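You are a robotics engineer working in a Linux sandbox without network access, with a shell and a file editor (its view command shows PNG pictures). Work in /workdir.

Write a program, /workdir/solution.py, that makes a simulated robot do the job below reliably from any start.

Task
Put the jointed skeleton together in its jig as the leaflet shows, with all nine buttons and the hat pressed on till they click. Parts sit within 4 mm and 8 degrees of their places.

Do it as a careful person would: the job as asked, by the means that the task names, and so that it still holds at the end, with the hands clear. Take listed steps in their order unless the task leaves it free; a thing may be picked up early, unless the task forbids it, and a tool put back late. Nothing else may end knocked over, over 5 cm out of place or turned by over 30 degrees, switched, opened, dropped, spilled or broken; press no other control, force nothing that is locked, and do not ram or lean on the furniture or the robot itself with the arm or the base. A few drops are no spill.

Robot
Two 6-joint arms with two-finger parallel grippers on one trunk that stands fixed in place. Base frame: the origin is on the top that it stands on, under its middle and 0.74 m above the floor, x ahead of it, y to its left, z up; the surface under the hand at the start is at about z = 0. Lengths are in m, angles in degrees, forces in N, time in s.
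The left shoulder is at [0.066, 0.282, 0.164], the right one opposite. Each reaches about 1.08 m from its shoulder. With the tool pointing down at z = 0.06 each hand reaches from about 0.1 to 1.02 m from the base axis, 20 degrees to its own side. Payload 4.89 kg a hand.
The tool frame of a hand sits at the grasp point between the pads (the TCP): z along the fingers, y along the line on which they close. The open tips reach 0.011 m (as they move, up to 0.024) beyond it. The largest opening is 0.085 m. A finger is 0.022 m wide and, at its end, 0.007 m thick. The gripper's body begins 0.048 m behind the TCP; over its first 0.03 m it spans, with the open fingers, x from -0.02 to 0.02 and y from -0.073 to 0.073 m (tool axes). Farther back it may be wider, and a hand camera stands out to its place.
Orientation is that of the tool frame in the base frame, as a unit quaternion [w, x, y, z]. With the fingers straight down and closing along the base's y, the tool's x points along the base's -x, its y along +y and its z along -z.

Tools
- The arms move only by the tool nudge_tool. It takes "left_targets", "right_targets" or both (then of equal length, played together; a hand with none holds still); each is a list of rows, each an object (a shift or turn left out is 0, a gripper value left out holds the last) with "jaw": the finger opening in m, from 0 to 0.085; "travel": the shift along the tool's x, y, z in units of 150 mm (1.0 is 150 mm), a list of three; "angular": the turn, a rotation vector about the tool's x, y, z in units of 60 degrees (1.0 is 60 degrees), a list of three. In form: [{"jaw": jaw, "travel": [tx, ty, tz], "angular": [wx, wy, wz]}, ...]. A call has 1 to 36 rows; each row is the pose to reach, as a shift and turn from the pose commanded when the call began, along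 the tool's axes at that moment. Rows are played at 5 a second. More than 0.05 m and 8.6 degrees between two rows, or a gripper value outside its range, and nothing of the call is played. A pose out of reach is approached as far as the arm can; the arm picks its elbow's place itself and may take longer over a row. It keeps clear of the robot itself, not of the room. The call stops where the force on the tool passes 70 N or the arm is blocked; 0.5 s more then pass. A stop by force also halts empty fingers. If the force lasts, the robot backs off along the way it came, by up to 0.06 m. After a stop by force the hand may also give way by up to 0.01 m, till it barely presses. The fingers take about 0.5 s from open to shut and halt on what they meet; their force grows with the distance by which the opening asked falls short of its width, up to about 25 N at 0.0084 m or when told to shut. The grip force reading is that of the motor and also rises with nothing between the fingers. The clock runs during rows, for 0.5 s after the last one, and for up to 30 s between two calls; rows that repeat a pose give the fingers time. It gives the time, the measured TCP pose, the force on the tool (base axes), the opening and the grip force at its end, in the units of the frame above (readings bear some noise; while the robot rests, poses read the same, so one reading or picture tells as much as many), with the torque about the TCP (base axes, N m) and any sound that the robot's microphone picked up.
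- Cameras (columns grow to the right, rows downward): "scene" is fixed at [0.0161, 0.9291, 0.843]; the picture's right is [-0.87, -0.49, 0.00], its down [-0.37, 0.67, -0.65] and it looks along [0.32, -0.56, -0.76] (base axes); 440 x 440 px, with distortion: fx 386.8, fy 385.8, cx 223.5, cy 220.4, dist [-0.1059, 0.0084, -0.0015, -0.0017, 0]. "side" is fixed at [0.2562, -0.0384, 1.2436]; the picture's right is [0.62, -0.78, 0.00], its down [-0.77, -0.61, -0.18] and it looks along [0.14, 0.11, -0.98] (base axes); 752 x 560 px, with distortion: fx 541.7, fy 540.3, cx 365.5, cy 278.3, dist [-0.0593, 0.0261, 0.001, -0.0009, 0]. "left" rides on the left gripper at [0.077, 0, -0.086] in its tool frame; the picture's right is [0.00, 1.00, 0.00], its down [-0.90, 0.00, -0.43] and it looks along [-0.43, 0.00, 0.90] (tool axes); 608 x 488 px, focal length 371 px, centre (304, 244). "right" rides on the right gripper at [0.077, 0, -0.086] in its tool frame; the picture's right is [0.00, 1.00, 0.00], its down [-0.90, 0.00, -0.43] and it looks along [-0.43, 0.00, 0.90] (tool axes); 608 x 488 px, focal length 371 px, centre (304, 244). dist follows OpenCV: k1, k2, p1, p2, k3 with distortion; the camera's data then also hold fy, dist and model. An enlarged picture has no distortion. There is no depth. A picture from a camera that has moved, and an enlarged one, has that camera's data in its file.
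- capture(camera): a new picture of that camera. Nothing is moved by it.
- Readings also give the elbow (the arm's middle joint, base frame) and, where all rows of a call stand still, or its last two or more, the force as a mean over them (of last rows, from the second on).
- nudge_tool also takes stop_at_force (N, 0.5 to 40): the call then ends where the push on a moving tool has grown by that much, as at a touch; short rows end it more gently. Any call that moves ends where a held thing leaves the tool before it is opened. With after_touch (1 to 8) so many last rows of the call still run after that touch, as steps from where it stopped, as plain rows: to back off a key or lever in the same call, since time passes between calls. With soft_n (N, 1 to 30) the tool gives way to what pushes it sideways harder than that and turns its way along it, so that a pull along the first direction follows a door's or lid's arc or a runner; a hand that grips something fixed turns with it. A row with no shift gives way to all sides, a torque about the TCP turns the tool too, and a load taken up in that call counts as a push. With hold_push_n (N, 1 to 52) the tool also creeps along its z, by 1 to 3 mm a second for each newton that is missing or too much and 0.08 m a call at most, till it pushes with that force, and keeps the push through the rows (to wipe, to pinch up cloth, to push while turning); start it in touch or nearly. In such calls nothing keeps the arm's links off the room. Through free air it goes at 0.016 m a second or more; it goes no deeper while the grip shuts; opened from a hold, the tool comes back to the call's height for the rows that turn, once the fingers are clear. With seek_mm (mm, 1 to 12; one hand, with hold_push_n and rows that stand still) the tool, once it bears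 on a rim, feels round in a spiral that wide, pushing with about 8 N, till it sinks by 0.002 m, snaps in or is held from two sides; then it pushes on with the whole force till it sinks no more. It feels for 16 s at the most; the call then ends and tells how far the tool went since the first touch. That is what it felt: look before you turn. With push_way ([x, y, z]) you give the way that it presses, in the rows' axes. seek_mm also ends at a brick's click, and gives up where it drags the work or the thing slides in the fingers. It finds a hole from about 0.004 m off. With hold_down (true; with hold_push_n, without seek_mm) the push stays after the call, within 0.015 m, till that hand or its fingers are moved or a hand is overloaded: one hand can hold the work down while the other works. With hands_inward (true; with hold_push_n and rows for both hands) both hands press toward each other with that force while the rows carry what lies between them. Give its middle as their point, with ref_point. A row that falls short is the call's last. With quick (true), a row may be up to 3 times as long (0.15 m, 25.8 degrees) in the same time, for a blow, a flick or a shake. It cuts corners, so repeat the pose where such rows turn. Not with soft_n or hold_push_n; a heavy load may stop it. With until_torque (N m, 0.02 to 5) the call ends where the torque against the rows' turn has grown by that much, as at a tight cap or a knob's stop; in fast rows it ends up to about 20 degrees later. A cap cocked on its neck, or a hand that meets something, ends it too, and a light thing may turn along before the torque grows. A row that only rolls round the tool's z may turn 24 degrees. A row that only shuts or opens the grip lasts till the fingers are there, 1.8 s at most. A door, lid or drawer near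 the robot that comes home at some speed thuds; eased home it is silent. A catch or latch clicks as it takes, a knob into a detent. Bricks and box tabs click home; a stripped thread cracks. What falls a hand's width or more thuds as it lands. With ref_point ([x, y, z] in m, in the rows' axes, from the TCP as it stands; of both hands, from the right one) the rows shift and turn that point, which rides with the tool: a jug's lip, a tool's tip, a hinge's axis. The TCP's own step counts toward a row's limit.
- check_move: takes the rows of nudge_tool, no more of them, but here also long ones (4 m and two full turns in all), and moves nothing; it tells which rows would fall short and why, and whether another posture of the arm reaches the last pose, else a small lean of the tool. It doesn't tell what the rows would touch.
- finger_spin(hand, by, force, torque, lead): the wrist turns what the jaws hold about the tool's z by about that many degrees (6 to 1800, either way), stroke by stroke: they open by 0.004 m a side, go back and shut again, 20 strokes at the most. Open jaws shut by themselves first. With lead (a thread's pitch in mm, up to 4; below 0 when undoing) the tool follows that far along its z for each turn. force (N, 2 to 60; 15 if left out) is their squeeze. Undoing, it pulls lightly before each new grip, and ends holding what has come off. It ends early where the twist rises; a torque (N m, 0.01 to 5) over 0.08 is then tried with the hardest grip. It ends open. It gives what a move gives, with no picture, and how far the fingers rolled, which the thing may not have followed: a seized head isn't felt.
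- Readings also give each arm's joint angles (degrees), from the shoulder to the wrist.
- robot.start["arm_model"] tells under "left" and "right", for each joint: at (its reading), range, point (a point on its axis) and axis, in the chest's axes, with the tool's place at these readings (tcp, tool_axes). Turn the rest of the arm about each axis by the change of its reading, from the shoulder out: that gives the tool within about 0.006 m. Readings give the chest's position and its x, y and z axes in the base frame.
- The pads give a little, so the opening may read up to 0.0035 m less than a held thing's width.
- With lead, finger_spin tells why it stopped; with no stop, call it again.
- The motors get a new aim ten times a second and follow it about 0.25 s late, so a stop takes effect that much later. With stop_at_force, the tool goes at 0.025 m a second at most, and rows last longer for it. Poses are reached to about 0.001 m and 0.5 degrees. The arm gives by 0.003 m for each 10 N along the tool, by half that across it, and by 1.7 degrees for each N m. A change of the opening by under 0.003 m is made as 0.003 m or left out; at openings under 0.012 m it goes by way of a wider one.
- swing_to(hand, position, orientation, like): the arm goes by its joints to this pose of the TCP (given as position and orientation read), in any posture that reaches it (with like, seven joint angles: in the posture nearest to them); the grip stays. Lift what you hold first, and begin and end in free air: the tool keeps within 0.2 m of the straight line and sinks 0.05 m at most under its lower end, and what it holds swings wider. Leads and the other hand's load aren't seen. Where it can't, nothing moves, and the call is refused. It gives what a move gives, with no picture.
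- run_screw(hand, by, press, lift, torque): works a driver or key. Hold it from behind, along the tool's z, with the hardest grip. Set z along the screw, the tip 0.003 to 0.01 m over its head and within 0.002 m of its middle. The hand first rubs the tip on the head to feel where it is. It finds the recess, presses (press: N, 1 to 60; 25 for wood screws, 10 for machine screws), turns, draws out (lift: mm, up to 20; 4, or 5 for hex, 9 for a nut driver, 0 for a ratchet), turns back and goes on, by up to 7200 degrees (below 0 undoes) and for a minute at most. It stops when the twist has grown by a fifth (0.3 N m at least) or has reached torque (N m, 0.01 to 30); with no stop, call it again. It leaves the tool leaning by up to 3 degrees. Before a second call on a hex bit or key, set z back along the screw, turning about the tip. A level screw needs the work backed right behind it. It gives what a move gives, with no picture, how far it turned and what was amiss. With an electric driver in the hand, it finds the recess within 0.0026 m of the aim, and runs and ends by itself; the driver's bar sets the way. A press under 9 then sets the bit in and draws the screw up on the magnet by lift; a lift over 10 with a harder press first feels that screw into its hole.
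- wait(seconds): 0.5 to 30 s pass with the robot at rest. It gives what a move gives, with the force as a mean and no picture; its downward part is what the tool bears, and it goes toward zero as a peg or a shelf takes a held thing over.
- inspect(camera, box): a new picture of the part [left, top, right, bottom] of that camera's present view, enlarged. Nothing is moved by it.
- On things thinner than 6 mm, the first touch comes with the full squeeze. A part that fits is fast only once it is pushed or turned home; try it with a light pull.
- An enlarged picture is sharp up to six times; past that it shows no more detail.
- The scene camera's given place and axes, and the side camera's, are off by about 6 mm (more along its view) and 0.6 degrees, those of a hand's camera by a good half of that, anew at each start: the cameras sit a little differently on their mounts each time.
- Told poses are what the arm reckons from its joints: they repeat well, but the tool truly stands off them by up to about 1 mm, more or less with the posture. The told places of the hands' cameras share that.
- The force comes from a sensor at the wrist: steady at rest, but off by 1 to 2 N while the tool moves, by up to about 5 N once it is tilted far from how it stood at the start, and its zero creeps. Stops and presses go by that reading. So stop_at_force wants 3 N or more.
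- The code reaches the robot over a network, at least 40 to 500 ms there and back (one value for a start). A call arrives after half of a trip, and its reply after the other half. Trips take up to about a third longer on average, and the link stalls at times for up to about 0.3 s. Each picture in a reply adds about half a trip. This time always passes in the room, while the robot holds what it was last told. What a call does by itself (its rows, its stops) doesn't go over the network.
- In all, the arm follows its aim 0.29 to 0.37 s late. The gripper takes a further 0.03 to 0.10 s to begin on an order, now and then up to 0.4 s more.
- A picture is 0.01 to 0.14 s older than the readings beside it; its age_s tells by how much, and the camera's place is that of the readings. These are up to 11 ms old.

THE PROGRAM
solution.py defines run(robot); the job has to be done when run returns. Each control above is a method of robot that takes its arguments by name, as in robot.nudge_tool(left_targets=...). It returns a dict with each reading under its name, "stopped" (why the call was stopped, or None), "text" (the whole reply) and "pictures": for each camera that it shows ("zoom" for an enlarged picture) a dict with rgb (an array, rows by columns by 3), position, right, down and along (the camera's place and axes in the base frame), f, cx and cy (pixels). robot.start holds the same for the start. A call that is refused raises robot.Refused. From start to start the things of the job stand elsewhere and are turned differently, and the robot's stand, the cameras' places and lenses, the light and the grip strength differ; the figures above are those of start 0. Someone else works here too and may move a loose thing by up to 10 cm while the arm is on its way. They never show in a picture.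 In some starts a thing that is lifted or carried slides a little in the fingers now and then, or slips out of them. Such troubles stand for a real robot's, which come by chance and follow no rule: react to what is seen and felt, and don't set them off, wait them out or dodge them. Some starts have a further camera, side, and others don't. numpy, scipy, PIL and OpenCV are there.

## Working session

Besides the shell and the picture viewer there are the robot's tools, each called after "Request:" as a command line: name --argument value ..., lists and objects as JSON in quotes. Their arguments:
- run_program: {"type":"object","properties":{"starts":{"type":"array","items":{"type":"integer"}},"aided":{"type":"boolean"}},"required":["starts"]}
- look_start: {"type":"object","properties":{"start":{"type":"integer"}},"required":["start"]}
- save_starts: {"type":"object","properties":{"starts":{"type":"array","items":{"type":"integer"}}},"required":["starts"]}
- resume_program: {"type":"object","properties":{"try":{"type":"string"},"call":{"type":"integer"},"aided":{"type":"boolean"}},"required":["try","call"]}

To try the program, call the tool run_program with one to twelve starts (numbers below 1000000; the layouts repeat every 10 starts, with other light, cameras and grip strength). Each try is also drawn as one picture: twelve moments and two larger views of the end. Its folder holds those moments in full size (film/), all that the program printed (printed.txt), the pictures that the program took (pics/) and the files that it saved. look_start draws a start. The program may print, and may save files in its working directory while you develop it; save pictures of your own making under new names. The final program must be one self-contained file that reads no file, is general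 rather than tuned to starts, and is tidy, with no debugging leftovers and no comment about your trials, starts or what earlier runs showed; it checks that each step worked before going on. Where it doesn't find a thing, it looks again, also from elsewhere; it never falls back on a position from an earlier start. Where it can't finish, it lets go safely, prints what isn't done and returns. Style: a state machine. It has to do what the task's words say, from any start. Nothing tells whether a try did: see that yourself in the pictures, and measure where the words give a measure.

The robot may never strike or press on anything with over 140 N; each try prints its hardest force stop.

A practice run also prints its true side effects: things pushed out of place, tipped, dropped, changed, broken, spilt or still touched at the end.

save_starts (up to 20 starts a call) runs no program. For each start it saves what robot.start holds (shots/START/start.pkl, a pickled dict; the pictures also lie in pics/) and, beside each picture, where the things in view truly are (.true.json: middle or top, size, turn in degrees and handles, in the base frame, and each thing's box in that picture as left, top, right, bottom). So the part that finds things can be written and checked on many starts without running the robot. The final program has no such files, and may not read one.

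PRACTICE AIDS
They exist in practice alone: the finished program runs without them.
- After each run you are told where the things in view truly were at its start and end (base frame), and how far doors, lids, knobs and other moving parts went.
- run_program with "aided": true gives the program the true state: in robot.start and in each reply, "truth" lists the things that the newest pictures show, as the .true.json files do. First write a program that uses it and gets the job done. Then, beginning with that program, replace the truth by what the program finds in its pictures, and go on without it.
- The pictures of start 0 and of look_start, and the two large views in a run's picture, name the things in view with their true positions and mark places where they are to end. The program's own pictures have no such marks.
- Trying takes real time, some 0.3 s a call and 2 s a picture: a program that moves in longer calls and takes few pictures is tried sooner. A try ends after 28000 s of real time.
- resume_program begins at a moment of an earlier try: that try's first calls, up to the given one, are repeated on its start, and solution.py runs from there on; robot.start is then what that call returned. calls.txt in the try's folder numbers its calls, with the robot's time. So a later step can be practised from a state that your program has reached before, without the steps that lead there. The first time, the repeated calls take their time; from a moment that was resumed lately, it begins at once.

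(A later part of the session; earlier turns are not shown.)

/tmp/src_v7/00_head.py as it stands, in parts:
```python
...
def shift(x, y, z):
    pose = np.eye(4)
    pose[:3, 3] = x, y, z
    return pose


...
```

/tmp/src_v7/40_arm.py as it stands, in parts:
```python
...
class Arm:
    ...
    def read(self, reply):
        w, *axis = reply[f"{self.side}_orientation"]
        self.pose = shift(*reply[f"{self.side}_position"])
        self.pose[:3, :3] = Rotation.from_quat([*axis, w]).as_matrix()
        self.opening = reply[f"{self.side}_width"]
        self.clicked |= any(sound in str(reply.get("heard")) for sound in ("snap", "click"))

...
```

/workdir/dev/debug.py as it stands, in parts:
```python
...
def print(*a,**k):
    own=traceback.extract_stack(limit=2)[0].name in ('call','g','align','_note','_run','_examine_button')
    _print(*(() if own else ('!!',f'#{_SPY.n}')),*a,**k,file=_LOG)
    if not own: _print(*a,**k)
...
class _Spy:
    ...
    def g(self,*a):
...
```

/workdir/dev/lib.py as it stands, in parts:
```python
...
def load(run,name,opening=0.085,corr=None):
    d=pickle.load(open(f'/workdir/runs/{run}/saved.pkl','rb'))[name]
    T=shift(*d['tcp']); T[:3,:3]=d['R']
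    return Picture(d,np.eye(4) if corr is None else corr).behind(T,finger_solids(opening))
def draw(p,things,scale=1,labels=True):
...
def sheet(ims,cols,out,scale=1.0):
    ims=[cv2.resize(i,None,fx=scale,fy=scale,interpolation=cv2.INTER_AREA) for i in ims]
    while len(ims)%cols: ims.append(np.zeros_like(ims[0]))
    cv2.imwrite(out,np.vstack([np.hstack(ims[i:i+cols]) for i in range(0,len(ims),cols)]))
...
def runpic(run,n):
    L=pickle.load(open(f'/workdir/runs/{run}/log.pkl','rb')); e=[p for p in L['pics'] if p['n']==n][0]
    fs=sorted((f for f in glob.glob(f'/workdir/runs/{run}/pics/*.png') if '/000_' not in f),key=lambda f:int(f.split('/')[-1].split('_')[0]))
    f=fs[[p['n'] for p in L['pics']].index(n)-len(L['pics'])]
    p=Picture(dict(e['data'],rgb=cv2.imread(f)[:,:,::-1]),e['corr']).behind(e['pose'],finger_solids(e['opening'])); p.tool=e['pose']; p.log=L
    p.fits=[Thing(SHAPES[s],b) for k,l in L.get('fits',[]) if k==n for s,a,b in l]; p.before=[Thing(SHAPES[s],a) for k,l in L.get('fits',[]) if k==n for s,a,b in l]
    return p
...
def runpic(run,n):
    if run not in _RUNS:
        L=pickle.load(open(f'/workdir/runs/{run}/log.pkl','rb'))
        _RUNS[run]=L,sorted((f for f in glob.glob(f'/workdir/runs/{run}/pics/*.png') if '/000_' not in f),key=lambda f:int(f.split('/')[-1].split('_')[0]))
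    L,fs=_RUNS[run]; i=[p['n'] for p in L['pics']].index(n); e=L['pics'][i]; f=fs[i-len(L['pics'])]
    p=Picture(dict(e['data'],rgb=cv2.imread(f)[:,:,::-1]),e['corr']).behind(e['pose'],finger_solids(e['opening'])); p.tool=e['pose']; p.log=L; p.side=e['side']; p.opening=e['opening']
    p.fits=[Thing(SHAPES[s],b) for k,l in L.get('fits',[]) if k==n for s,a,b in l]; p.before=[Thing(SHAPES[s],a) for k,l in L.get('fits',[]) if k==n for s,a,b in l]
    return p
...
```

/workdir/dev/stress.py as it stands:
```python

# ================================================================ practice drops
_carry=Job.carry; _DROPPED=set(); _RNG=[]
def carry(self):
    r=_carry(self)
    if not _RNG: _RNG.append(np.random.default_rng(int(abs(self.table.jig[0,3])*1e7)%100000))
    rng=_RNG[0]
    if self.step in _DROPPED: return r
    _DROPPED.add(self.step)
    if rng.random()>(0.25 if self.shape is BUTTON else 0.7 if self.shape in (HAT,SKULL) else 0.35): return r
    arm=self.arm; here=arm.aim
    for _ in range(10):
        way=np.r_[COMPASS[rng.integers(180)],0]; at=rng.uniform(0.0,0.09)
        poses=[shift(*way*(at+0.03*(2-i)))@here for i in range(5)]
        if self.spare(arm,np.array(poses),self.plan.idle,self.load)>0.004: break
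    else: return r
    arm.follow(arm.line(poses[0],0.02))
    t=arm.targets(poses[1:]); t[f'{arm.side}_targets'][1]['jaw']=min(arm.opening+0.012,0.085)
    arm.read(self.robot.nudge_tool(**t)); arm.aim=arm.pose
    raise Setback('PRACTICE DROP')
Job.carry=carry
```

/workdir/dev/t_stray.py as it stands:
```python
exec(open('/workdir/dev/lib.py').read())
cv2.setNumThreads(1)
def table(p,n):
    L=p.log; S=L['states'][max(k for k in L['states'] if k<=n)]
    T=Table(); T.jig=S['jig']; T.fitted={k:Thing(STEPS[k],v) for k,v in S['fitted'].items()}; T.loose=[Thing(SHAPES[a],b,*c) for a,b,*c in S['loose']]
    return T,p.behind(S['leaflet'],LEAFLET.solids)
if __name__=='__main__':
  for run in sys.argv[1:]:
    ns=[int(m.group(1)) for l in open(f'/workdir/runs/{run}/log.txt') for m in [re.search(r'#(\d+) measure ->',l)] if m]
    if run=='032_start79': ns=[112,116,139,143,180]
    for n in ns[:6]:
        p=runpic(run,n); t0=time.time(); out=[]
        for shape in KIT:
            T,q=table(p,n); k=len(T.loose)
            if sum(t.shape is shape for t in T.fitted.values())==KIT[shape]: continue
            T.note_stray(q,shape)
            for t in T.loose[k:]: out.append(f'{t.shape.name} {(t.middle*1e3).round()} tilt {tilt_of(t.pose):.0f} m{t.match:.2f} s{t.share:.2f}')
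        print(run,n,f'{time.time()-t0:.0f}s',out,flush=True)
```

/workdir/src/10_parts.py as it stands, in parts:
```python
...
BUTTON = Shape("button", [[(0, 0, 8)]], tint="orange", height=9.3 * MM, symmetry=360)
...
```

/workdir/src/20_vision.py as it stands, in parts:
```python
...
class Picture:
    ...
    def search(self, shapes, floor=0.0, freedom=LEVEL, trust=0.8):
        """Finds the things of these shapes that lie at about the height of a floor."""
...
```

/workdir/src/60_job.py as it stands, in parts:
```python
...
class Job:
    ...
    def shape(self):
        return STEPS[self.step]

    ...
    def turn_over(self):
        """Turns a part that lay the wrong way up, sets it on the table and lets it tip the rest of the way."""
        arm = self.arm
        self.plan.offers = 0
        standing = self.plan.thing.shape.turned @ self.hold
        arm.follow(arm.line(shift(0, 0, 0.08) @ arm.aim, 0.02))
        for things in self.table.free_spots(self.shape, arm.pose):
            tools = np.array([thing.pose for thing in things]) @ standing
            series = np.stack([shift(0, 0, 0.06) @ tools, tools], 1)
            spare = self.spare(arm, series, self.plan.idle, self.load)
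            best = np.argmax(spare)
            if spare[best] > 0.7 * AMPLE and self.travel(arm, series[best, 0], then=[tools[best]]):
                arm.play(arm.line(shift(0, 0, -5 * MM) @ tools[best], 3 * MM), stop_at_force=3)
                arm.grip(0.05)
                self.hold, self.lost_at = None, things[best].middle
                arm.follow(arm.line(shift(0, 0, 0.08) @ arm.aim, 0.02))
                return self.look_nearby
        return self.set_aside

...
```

```bash
cd /workdir; grep -v "short\|approach/\|sight/\|check/" runs/039_start98/log.txt | cut -c1-170
```

```text
[614.3s @333 376s] neck button: right at (421.7,-454.1,0.0 y0.0 t0.0) offers=3 lean=0 w=16 idle=60.0 cost=0.4
    pic#336 examine_button/button: d=[-0.19 -0.21 -0.05] rot=[ 0. -0.  0.] match=1.00 share=1.00
[620.4s @336 382s] neck button: right at (421.8,-454.4,0.0 y0.0 t0.0) offers=3 lean=30 w=16 idle=60.0 cost=0.8 ASKEW
    pic#339 examine_button/button: d=[-1.14 -0.45  0.5 ] rot=[ 0. -0.  0.] match=1.00 share=1.00
    pic#339 BUTTON -> ('button', '(421.3,-455.6,0.0 y0.0 t0.0)', False)
    #343 r n=11 [6] -> p=[ 421.7 -443.7   26. ] F=[2.2, -2.2, 2.3] w=0.0232  STOP
  #346 turn_over -> set_aside
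    #350 r n=13 [3] -> p=[ 411.8 -407.1   26.2] F=[1.5, -1.0, 1.9] w=0.0161  STOP
  #352 set_aside -> choose
[650.9s @352 407s] neck button: right at (479.2,-353.0,0.0 y0.0 t0.0) offers=3 lean=0 w=16 idle=60.0 cost=1.4
    pic#355 examine_button/button: d=[ 0.59 -0.36 -0.03] rot=[ 0. -0.  0.] match=1.00 share=1.00
    #360 r n=5 [6] -> p=[ 478.4 -352.9   27.1] F=[0.1, 0.4, 0.9] w=0.0228  
    #370 r n=6 [7] -> p=[344.6 193.9  53.1] F=[0.0, -0.9, 6.9] w=0.0161  
    #372 r n=5 [25] -> p=[344.7 193.7  51.6] F=[-1.5, -3.7, 13.9] w=0.0156 {'heard': 'snap'} 
[687.7s @376 446s] left shoulder button: right at (272.7,-140.8,0.0 y-0.0 t0.0) offers=3 lean=0 w=16 idle=60.0 cost=0.5
    pic#379 examine_button/button: d=[ 1.42  1.14 -0.03] rot=[-0. -0. -0.] match=1.00 share=1.00
[696.8s @379 452s] left shoulder button: right at (271.2,-141.9,0.0 y-0.0 t0.0) offers=3 lean=30 w=16 idle=60.0 cost=1.1 ASKEW
    pic#383 examine_button/button: d=[-1.21 -0.56  0.58] rot=[-0. -0. -0.] match=1.00 share=1.00
    pic#383 BUTTON -> ('button', '(270.7,-143.2,0.0 y-0.0 t0.0)', False)
    #389 r n=11 [6] -> p=[ 270.8 -131.8   26. ] F=[2.1, -1.4, 4.3] w=0.0223  
  #392 turn_over -> set_aside
    #396 r n=13 [3] -> p=[ 260.6 -168.2   26.2] F=[1.5, -0.4, 1.8] w=0.0161  STOP
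  #398 set_aside -> choose
[730.9s @398 480s] left shoulder button: right at (645.1,-321.5,-0.0 y-0.0 t0.0) offers=3 lean=0 w=16 idle=60.0 cost=1.6
    pic#401 examine_button/button: d=[ 0.31  2.03 -0.03] rot=[-0. -0.  0.] match=1.00 share=1.00
[736.6s @401 485s] left shoulder button: right at (644.8,-319.5,0.0 y-0.0 t0.0) offers=0 lean=0 w=16 idle=60.0 cost=10.0 ASKEW
    pic#404 examine_button/button: d=[-0.14 -0.71 -0.03] rot=[ 0. -0.  0.] match=1.00 share=1.00
    pic#404 BUTTON -> ('button', '(644.1,-319.6,0.0 y-0.0 t0.0)', False)
    #408 r n=10 [6] -> p=[ 644.6 -319.5   25.8] F=[0.7, 0.3, 1.0] w=0.0228  
    #414 r n=11 [3] -> p=[ 652.  -358.7   25.6] F=[0.8, 0.2, 1.5] w=0.0161  STOP
  #416 set_aside -> choose
[763.2s @416 502s] left shoulder button: right at (516.2,-2.3,0.0 y0.0 t0.0) offers=3 lean=0 w=16 idle=60.0 cost=1.7
    pic#419 examine_button/button: d=[-1.02  1.15 -0.03] rot=[-0. -0.  0.] match=1.00 share=1.00
[769.7s @419 507s] left shoulder button: right at (516.8,-0.9,0.0 y0.0 t0.0) offers=3 lean=30 w=16 idle=60.0 cost=12.5 ASKEW
    pic#422 examine_button/button: d=[-0.65 -0.82  0.27] rot=[-0. -0. -0.] match=1.00 share=1.00
    pic#422 BUTTON -> ('button', '(516.0,-1.6,0.0 y0.0 t0.0)', False)
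    #428 r n=11 [6] -> p=[515.7   9.2  26.1] F=[1.6, -0.9, 1.3] w=0.0228  
  #431 turn_over -> set_aside
    #435 r n=13 [3] -> p=[521.6  31.1  26.3] F=[2.2, -0.5, 3.1] w=0.0161  STOP
  #437 set_aside -> choose
[804.0s @437 533s] left shoulder button: right at (507.1,193.9,-0.0 y0.0 t0.0) offers=3 lean=0 w=16 idle=60.0 cost=1.8
    pic#440 examine_button/button: d=[-0.47  1.28 -0.03] rot=[-0. -0.  0.] match=1.00 share=1.00
    #444 r n=5 [6] -> p=[506.9 196.1  26.7] F=[0.9, -0.7, 1.0] w=0.0228  
    #453 r n=6 [7] -> p=[299.3 170.9  53.1] F=[-0.2, -1.4, 7.1] w=0.0161  
    #455 r n=5 [25] -> p=[299.6 171.1  50.8] F=[-1.2, -2.7, 13.1] w=0.0156 {'heard': 'snap'} 
    pic#462 remeasure/assembly: d=[-0.32 -0.79  0.36] rot=[ 0.09 -0.14 -0.06] match=0.96 share=0.80
  #462 measure -> choose
[839.4s @462 571s] right shoulder button: right at (410.0,-420.0,0.0 y0.1 t0.0) offers=3 lean=30 w=16 idle=60.0 cost=0.8
    pic#465 examine_button/button: d=[ 0.75  1.75 -0.58] rot=[ 0. -0.  0.] match=1.00 share=1.00
[842.5s @465 574s] right shoulder button: right at (411.7,-419.1,0.0 y0.1 t0.0) offers=3 lean=30 w=16 idle=60.0 cost=0.8 ASKEW
    pic#468 examine_button/button: d=[ 0.13 -0.04 -0.21] rot=[-0. -0. -0.] match=1.00 share=1.00
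    pic#468 BUTTON -> ('button', '(411.7,-418.8,0.0 y0.1 t0.0)', False)
    #472 r n=11 [6] -> p=[ 412.1 -407.5   26.1] F=[2.0, 0.2, 2.6] w=0.0232  
  #475 turn_over -> set_aside
    #479 r n=13 [3] -> p=[ 412.3 -377.9   26.5] F=[2.0, -0.6, 1.6] w=0.0161  STOP
  #481 set_aside -> choose
[874.8s @481 600s] right shoulder button: left at (309.1,552.5,-0.0 y-0.0 t0.0) offers=3 lean=0 w=16 idle=60.0 cost=2.3
    pic#486 examine_button/button: d=[-0.41  0.51 -0.02] rot=[-0. -0. -0.] match=1.00 share=1.00
    #492 l n=6 [6] -> p=[308.5 553.1  26.3] F=[0.4, 0.2, 0.5] w=0.0232  
    #500 l n=6 [7] -> p=[389.4 170.4  52.8] F=[1.2, 0.1, 2.2] w=0.0161  STOP
    #501 l n=5 [25] -> p=[390.2 170.7  49.6] F=[-2.4, 1.7, 13.9] w=0.0161 {'heard': 'snap'} 
!! #507 The skeleton is put together.
END clock 908.5 calls 507 pics 20 635s
```

```bash
cd /workdir; python3 - <<'E'
def sub(f,a,b):
    s=open(f).read(); assert s.count(a)==1,(f,a,s.count(a)); open(f,'w').write(s.replace(a,b))
sub('src/60_job.py','series = np.stack([shift(0, 0, 0.06) @ tools, tools], 1)','series = np.stack([shift(0, 0, rise) @ tools for rise in (0.06, 0.01)], 1)')
E
./build.sh /tmp/resume.py
```

```text
1707 solution.py
```

Request:
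resume_program --try "038_start98" --call 331

```text
start 98: the program ran to its end; ended at 1039 s after 253 calls; force stops 0; side effects: none; picture: runs/040_start98/film.png
truly, at the start (base frame, m): rib cage middle [0.362, 0.426, 0.011], turned -91.0 degrees; forearm bone middle [0.49, 0.635, 0.011], turned 93.0 degrees; shin bone middle [0.218, 0.523, 0.011], turned -50.0 degrees; forearm bone middle [0.118, -0.099, 0.011], turned -65.0 degrees; shin bone middle [0.276, -0.395, 0.011], turned 57.0 degrees; skull middle [0.447, -0.163, 0.007], turned -29.0 degrees; upper arm bone middle [0.645, 0.468, 0.004], turned 47.0 degrees; thigh bone middle [0.486, 0.342, 0.004], turned 13.0 degrees; upper arm bone middle [0.503, -0.297, 0.004], turned -67.0 degrees; thigh bone middle [0.612, -0.432, 0.004], turned -129.0 degrees; orange button middle [0.506, 0.196, 0.006], turned -67.0 degrees; orange button middle [0.163, 0.383, 0.006], turned 88.0 degrees; orange button middle [0.309, 0.554, 0.006], turned 3.0 degrees; orange button middle [0.517, 0.423, 0.006], turned 39.0 degrees; orange button middle [0.645, -0.319, 0.006], turned -82.0 degrees; orange button middle [0.516, 0.0, 0.006], turned -122.0 degrees
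truly, at the end (base frame, m): rib cage middle [0.344, 0.128, 0.02], turned 0.0 degrees; forearm bone middle [0.449, 0.093, 0.02], turned 14.0 degrees; shin bone middle [0.287, -0.046, 0.02], turned 6.0 degrees; forearm bone middle [0.244, 0.093, 0.02], turned -7.0 degrees; shin bone middle [0.403, -0.046, 0.02], turned -6.0 degrees; skull middle [0.345, 0.227, 0.024], turned 0.0 degrees; upper arm bone middle [0.273, 0.15, 0.021], turned -48.0 degrees; thigh bone middle [0.305, 0.027, 0.021], turned -16.0 degrees; upper arm bone middle [0.415, 0.149, 0.021], turned 49.0 degrees; thigh bone middle [0.384, 0.027, 0.021], turned -162.0 degrees; orange button middle [0.506, 0.196, 0.006], turned -67.0 degrees; orange button middle [0.298, 0.171, 0.031], turned -90.0 degrees; orange button middle [0.39, 0.171, 0.031], turned 0.0 degrees; orange button middle [0.645, -0.319, 0.006], turned -82.0 degrees; orange button middle [0.516, 0.0, 0.006], turned -122.0 degrees; orange button middle [0.271, -0.142, 0.006], turned -45.0 degrees
The skeleton is put together.
```

```bash
cd /workdir; grep -v "short\|approach/\|sight/\|check/\|examine_button/" runs/040_start98/log.txt | cut -c1-170
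```

```text
[614.9s @333 7s] neck button: right at (421.7,-454.1,0.0 y0.0 t0.0) offers=3 lean=0 w=16 idle=60.0 cost=0.4
[621.1s @336 13s] neck button: right at (421.5,-454.3,0.0 y0.0 t0.0) offers=3 lean=30 w=16 idle=60.0 cost=0.8 ASKEW
    pic#339 BUTTON -> ('button', '(421.2,-455.6,0.0 y0.0 t0.0)', False)
    #343 r n=11 [6] -> p=[ 421.4 -444.2   26.1] F=[1.6, -1.2, 2.2] w=0.0232  STOP
    #349 r n=20 [3] -> p=[ 427.7 -419.8   24.1] F=[-0.3, 0.3, 0.5] w=0.0161  STOP
  #351 turn_over -> look_nearby
  #354 look_nearby -> choose
[654.8s @354 39s] neck button: right at (405.6,-419.1,12.4 y-0.0 t9.3) offers=0 lean=0 w=16 idle=60.0 cost=8.4 ASKEW
    pic#360 BUTTON -> ('toppled button', '(410.3,-418.7,1.3 y-90.0 t0.0)', True)
[668.4s @361 49s] neck button: right at (410.3,-418.7,1.3 y-90.0 t0.0) offers=3 lean=30 w=16 idle=60.0 cost=1.3 ASKEW
    pic#368 BUTTON -> ('toppled button', '(410.7,-418.1,0.0 y-90.0 t0.0)', True)
    #375 r n=11 [6] -> p=[ 422.4 -417.9   26. ] F=[-0.3, 0.9, 0.6] w=0.0232  STOP
    #382 r n=20 [3] -> p=[ 451.8 -430.7   24.1] F=[-0.4, 1.7, 0.8] w=0.0156  
    #383 r n=2 [3] -> p=[ 451.8 -430.9   24. ] F=[-0.6, 1.5, 0.9] w=0.0156  STOP
  #385 turn_over -> look_nearby
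  #388 look_nearby -> choose
[712.0s @388 83s] neck button: right at (441.9,-422.9,0.0 y0.0 t0.0) offers=3 lean=0 w=16 idle=60.0 cost=0.4
    #395 r n=6 [6] -> p=[ 442.  -422.7   26.7] F=[1.4, -0.1, 0.9] w=0.0232  
    #406 r n=6 [7] -> p=[344.9 193.4  52.6] F=[0.1, -1.2, 7.2] w=0.0156  
    #408 r n=4 [25] -> p=[345.2 193.9  50.8] F=[-1.5, -3.6, 14.8] w=0.0156 {'heard': 'snap'} 
[751.1s @412 130s] left shoulder button: right at (478.8,-353.4,0.0 y0.0 t0.0) offers=3 lean=0 w=16 idle=60.0 cost=0.4
[756.6s @415 135s] left shoulder button: right at (478.4,-353.0,0.0 y0.0 t0.0) offers=3 lean=30 w=16 idle=60.0 cost=0.9 ASKEW
    pic#418 BUTTON -> ('button', '(478.1,-354.4,0.0 y0.0 t0.0)', False)
    #424 r n=11 [6] -> p=[ 478.1 -344.    26.2] F=[1.1, -0.5, 3.7] w=0.0228  
    #430 r n=20 [3] -> p=[ 486.8 -330.2   23.7] F=[-0.3, 1.1, 1.2] w=0.0161  STOP
  #432 turn_over -> look_nearby
  #435 look_nearby -> choose
[792.4s @435 163s] left shoulder button: right at (462.3,-326.6,11.9 y0.1 t11.3) offers=0 lean=0 w=16 idle=60.0 cost=8.5 ASKEW
    pic#441 BUTTON -> ('toppled button', '(467.3,-326.5,0.4 y-90.0 t0.0)', True)
[815.2s @442 178s] left shoulder button: left at (467.3,-326.5,0.4 y90.0 t0.0) offers=3 lean=30 w=16 idle=160.0 cost=3.1 ASKEW
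    pic#452 BUTTON -> ('toppled button', '(466.5,-325.6,0.0 y-90.0 t0.0)', True)
    #457 l n=11 [6] -> p=[ 455.6 -326.    25.9] F=[1.8, 0.2, 1.9] w=0.0223  
    #463 l n=20 [3] -> p=[ 439.7 -314.6   25.1] F=[0.3, 2.8, -0.2] w=0.0156  
    #464 l n=2 [3] -> p=[ 439.6 -314.9   23.8] F=[0.5, 2.6, 0.8] w=0.0156  STOP
  #466 turn_over -> look_nearby
  #477 look_nearby -> choose
[868.1s @477 220s] left shoulder button: left at (309.1,552.5,-0.0 y-0.0 t0.0) offers=3 lean=0 w=16 idle=60.0 cost=0.3
    #487 l n=5 [6] -> p=[309.2 552.9  26.9] F=[0.2, 0.6, 0.7] w=0.0228  
    #497 l n=6 [7] -> p=[298.7 171.3  53.8] F=[0.3, -0.1, 2.0] w=0.0161  STOP
    #498 l n=5 [25] -> p=[299.2 170.9  49.1] F=[-1.7, 0.9, 16.3] w=0.0161 {'heard': 'snap'} 
    pic#505 remeasure/assembly: d=[1.05 0.15 0.29] rot=[ 0.17 -0.1  -0.11] match=0.94 share=0.80
  #505 measure -> choose
[907.2s @505 261s] right shoulder button: left at (519.6,420.3,-0.0 y0.0 t0.0) offers=3 lean=0 w=16 idle=60.0 cost=0.4
[913.3s @508 265s] right shoulder button: left at (517.1,422.3,0.0 y0.0 t0.0) offers=3 lean=30 w=16 idle=60.0 cost=1.1 ASKEW
    pic#511 BUTTON -> ('button', '(516.8,420.8,0.0 y0.0 t0.0)', False)
    #517 l n=11 [6] -> p=[517.1 431.6  26.4] F=[0.9, 2.7, 2.7] w=0.0228  
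    #524 l n=20 [3] -> p=[532.4 466.3  24.2] F=[0.5, 3.0, 0.6] w=0.0161  STOP
  #526 turn_over -> look_nearby
  #529 look_nearby -> choose
[953.9s @529 295s] right shoulder button: left at (536.0,448.7,-0.0 y-0.0 t0.0) offers=3 lean=0 w=16 idle=60.0 cost=0.5
    pic#535 BUTTON -> ('toppled button', '(535.3,448.9,1.7 y0.0 t0.0)', True)
[964.7s @536 303s] right shoulder button: left at (535.3,448.9,1.7 y0.0 t0.0) offers=3 lean=30 w=16 idle=60.0 cost=1.1 ASKEW
    pic#542 BUTTON -> ('toppled button', '(536.3,448.7,0.0 y0.0 t0.0)', True)
    #546 l n=11 [6] -> p=[536.1 460.   26. ] F=[0.1, 3.7, 2.4] w=0.0232  
    #553 l n=20 [3] -> p=[540.9 491.1  24.1] F=[-1.7, 2.5, -0.8] w=0.0156  STOP
  #555 turn_over -> look_nearby
  #558 look_nearby -> choose
[1003.2s @558 334s] right shoulder button: left at (531.3,480.2,0.0 y-0.0 t0.0) offers=3 lean=0 w=16 idle=60.0 cost=0.5
    #567 l n=5 [6] -> p=[531.  481.5  27.2] F=[0.8, -0.4, 0.8] w=0.0228  
    #577 l n=6 [7] -> p=[389.2 171.1  53.6] F=[1.0, 0.5, 2.9] w=0.0161  STOP
    #578 l n=5 [25] -> p=[389.7 171.3  50.8] F=[-0.7, 1.3, 15.2] w=0.0161 {'heard': 'snap'} 
!! #584 The skeleton is put together.
END clock 1038.5 calls 584 pics 40 369s
```

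```bash
cd /workdir; python3 - <<'E'
exec(open('/workdir/dev/t_stray.py').read().split("if __name__")[0])
run='040_start98'; L=pickle.load(open(f'/workdir/runs/{run}/log.pkl','rb')); ns=[e['n'] for e in L['pics'] if 466<e['n']<=477]; print(ns)
ims=[]
for n in ns:
    p=runpic(run,n); T,q=table(p,n); print([(t.shape.name,(t.middle*1e3).round()) for t in T.loose])
    f=q.search([BUTTON],trust=0.3); print(n,[((t.middle*1e3).round(),round(t.trust,2)) for t in f]); ims.append(draw(p,f))
sheet(ims,2,'/tmp/g.png')
print([(a,(b[:3,3]*1e3).round(),c) for a,b,*c in L['states'][477]['loose']])
E
```

```text
[471, 472, 473, 474, 475, 476, 477]
[('button', array([ 645., -321.,    9.])), ('button', array([ 273., -141.,    9.])), ('button', array([507., 194.,   9.])), ('button', array([516.,  -2.,   9.])), ('button', array([520., 420.,   9.])), ('button', array([309., 552.,   9.])), ('button', array([162., 382.,   9.])), ('hat', array([ 319., -297.,    8.])), ('toppled button', array([ 467., -326.,   16.]))]
471 [(array([ 439., -329.,    9.]), np.float64(1.0)), (array([516.,  -1.,   9.]), np.float64(0.94)), (array([ 644., -320.,    9.]), np.float64(0.9)), (array([387., -10.,   9.]), np.float64(0.54)), (array([299.,  -8.,   9.]), np.float64(0.46)), (array([322.,  74.,   9.]), np.float64(0.56)), (array([349.,  54.,   9.]), np.float64(0.48)), (array([404., -10.,   9.]), np.float64(0.44)), (array([311., -60.,   9.]), np.float64(0.32)), (array([405., -61.,   9.]), np.float64(0.46)), (array([ 327., -290.,    9.]), np.float64(0.36)), (array([ 471., -122.,    9.]), np.float64(0.48)), (array([461.,  52.,   9.]), np.float64(0.5)), (array([449.,  53.,   9.]), np.float64(0.52))]
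[('button', array([ 645., -321.,    9.])), ('button', array([ 273., -141.,    9.])), ('button', array([507., 194.,   9.])), ('button', array([516.,  -2.,   9.])), ('button', array([520., 420.,   9.])), ('button', array([309., 552.,   9.])), ('button', array([162., 382.,   9.])), ('hat', array([ 319., -297.,    8.])), ('toppled button', array([ 467., -326.,   16.]))]
472 []
[('button', array([ 645., -321.,    9.])), ('button', array([ 273., -141.,    9.])), ('button', array([507., 194.,   9.])), ('button', array([516.,  -2.,   9.])), ('button', array([520., 420.,   9.])), ('button', array([309., 552.,   9.])), ('button', array([162., 382.,   9.])), ('hat', array([ 319., -297.,    8.])), ('toppled button', array([ 467., -326.,   16.]))]
473 []
[('button', array([ 645., -321.,    9.])), ('button', array([ 273., -141.,    9.])), ('button', array([507., 194.,   9.])), ('button', array([516.,  -2.,   9.])), ('button', array([520., 420.,   9.])), ('button', array([309., 552.,   9.])), ('button', array([162., 382.,   9.])), ('hat', array([ 319., -297.,    8.])), ('toppled button', array([ 467., -326.,   16.]))]
474 []
[('button', array([ 645., -321.,    9.])), ('button', array([ 273., -141.,    9.])), ('button', array([507., 194.,   9.])), ('button', array([516.,  -2.,   9.])), ('button', array([520., 420.,   9.])), ('button', array([309., 552.,   9.])), ('button', array([162., 382.,   9.])), ('hat', array([ 319., -297.,    8.])), ('toppled button', array([ 467., -326.,   16.]))]
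475 [(array([ 439., -329.,    9.]), np.float64(0.69))]
[('button', array([ 645., -321.,    9.])), ('button', array([ 273., -141.,    9.])), ('button', array([507., 194.,   9.])), ('button', array([516.,  -2.,   9.])), ('button', array([520., 420.,   9.])), ('button', array([309., 552.,   9.])), ('button', array([162., 382.,   9.])), ('hat', array([ 319., -297.,    8.])), ('toppled button', array([ 467., -326.,   16.]))]
476 []
[('button', array([ 439., -329.,    9.])), ('button', array([ 645., -321.,    9.])), ('button', array([ 273., -141.,    9.])), ('button', array([507., 194.,   9.])), ('button', array([516.,  -2.,   9.])), ('button', array([520., 420.,   9.])), ('button', array([309., 552.,   9.])), ('button', array([162., 382.,   9.])), ('hat', array([ 319., -297.,    8.]))]
477 []
[('button', array([ 439., -329.,    0.]), [np.float64(1.0), np.float64(1.0), False]), ('button', array([ 645., -321.,   -0.]), [np.float64(1.0), np.float64(1.0), False]), ('button', array([ 273., -141.,    0.]), [1.0, 1.0, False]), ('button', array([507., 194.,  -0.]), [1.0, 1.0, False]), ('button', array([516.,  -2.,   0.]), [1.0, 1.0, False]), ('button', array([520., 420.,  -0.]), [1.0, 1.0, False]), ('button', array([309., 552.,  -0.]), [1.0, 1.0, False]), ('button', array([162., 382.,   0.]), [1.0, 1.0, False]), ('hat', array([ 331., -299.,    0.]), [0.9553072625698324, 1.0, False])]
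```

View /tmp/g.png

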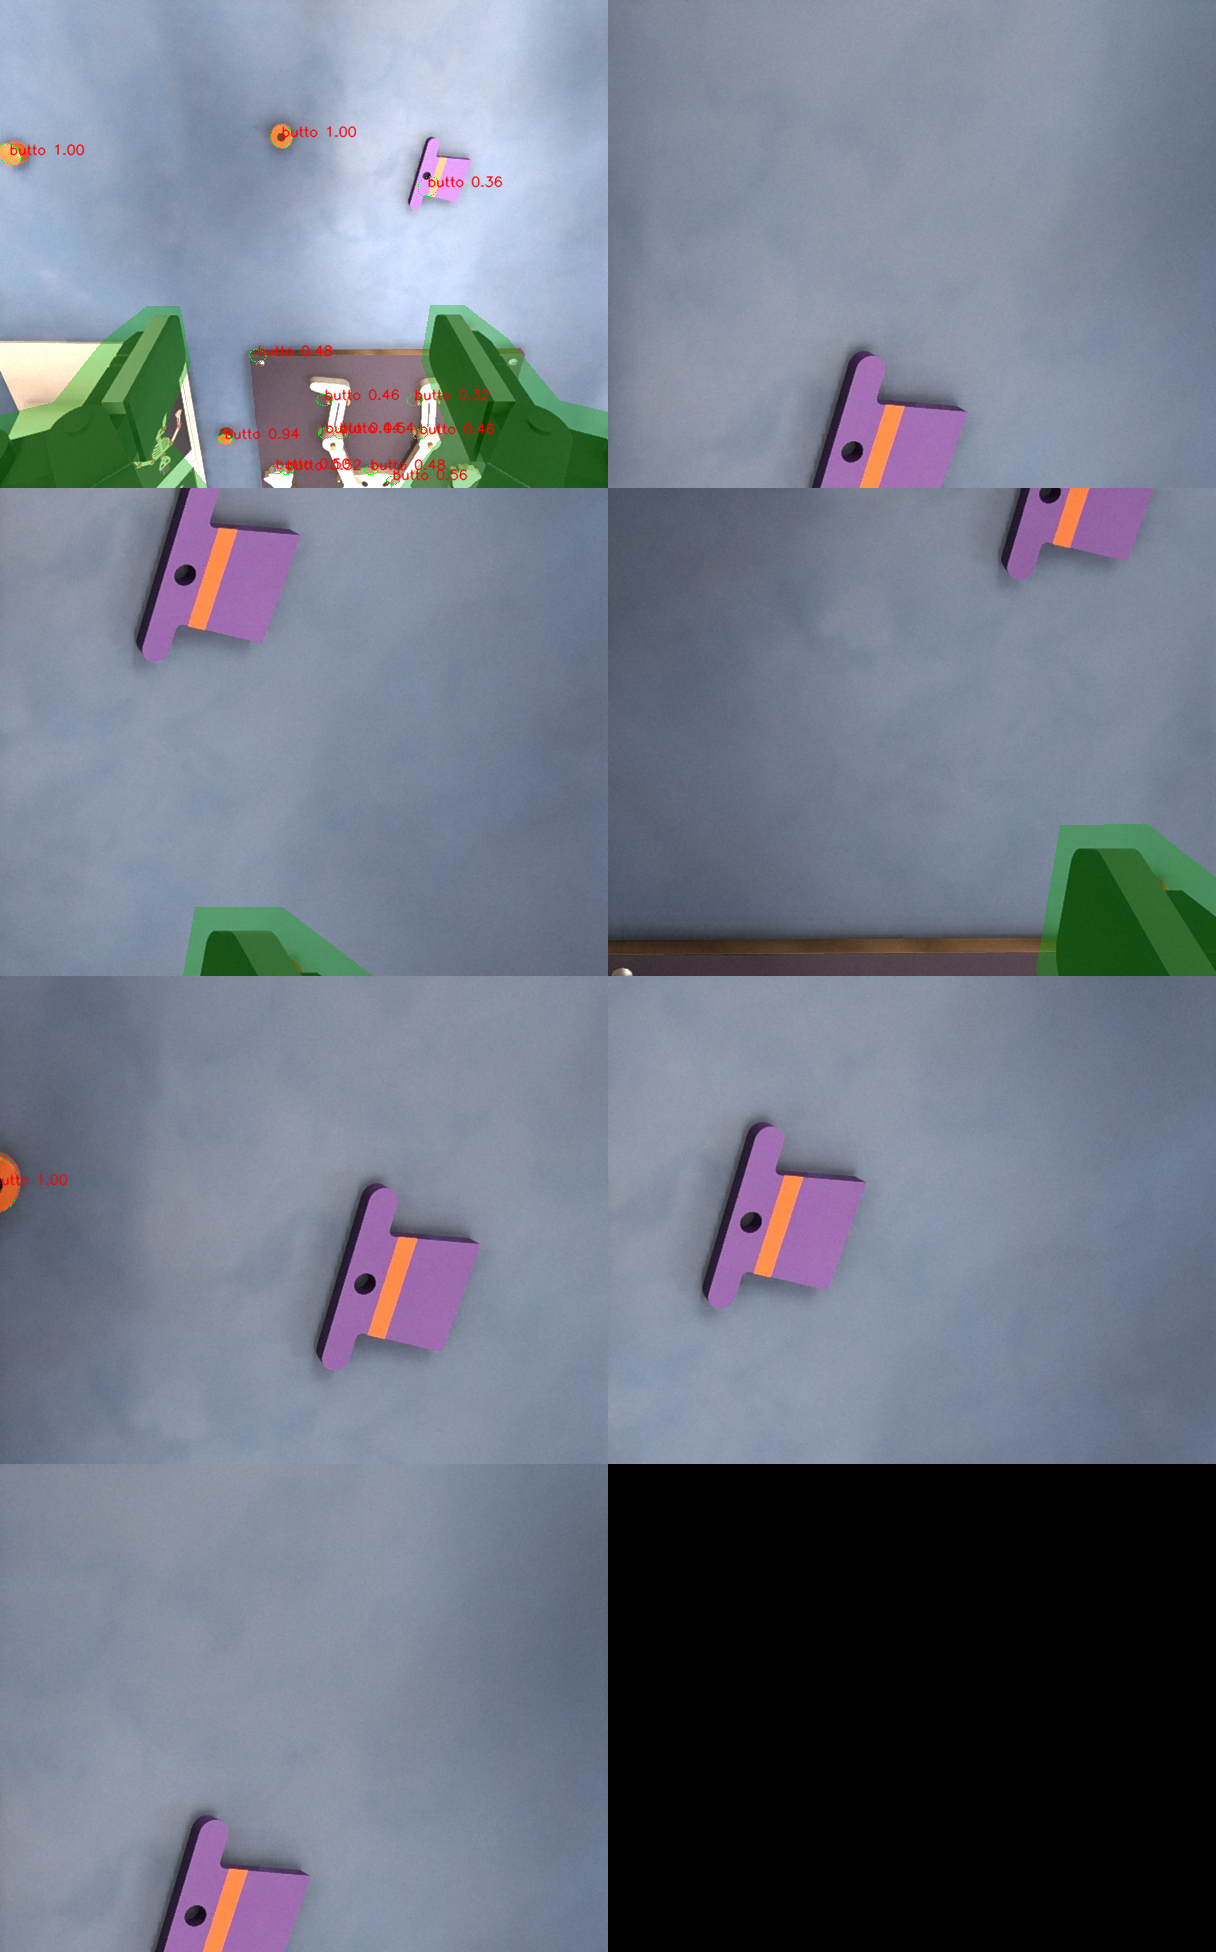

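```bash
cd /workdir && cat build.sh && wc -l src/*.py dev/debug.py dev/stress.py && ls runs | tail -20
```

```text
#!/bin/sh
cd /workdir
if [ "$1" = final ]; then cat src/*.py > solution.py; else cat src/*.py dev/debug.py $1 > solution.py; fi
python3 -c "import ast;ast.parse(open('/workdir/solution.py').read())" && wc -l solution.py
   92 src/00_head.py
  182 src/10_parts.py
  277 src/20_vision.py
  165 src/30_model.py
  138 src/40_arm.py
   67 src/50_grips.py
  136 src/55_table.py
  541 src/60_job.py
   83 dev/debug.py
   21 dev/stress.py
 1702 total
036_start83
036_start84
036_start85
036_start86
036_start87
037_start88
038_start103
038_start89
038_start90
038_start91
038_start92
038_start93
038_start94
038_start95
038_start96
038_start97
038_start98
038_start99
039_start98
040_start98
```

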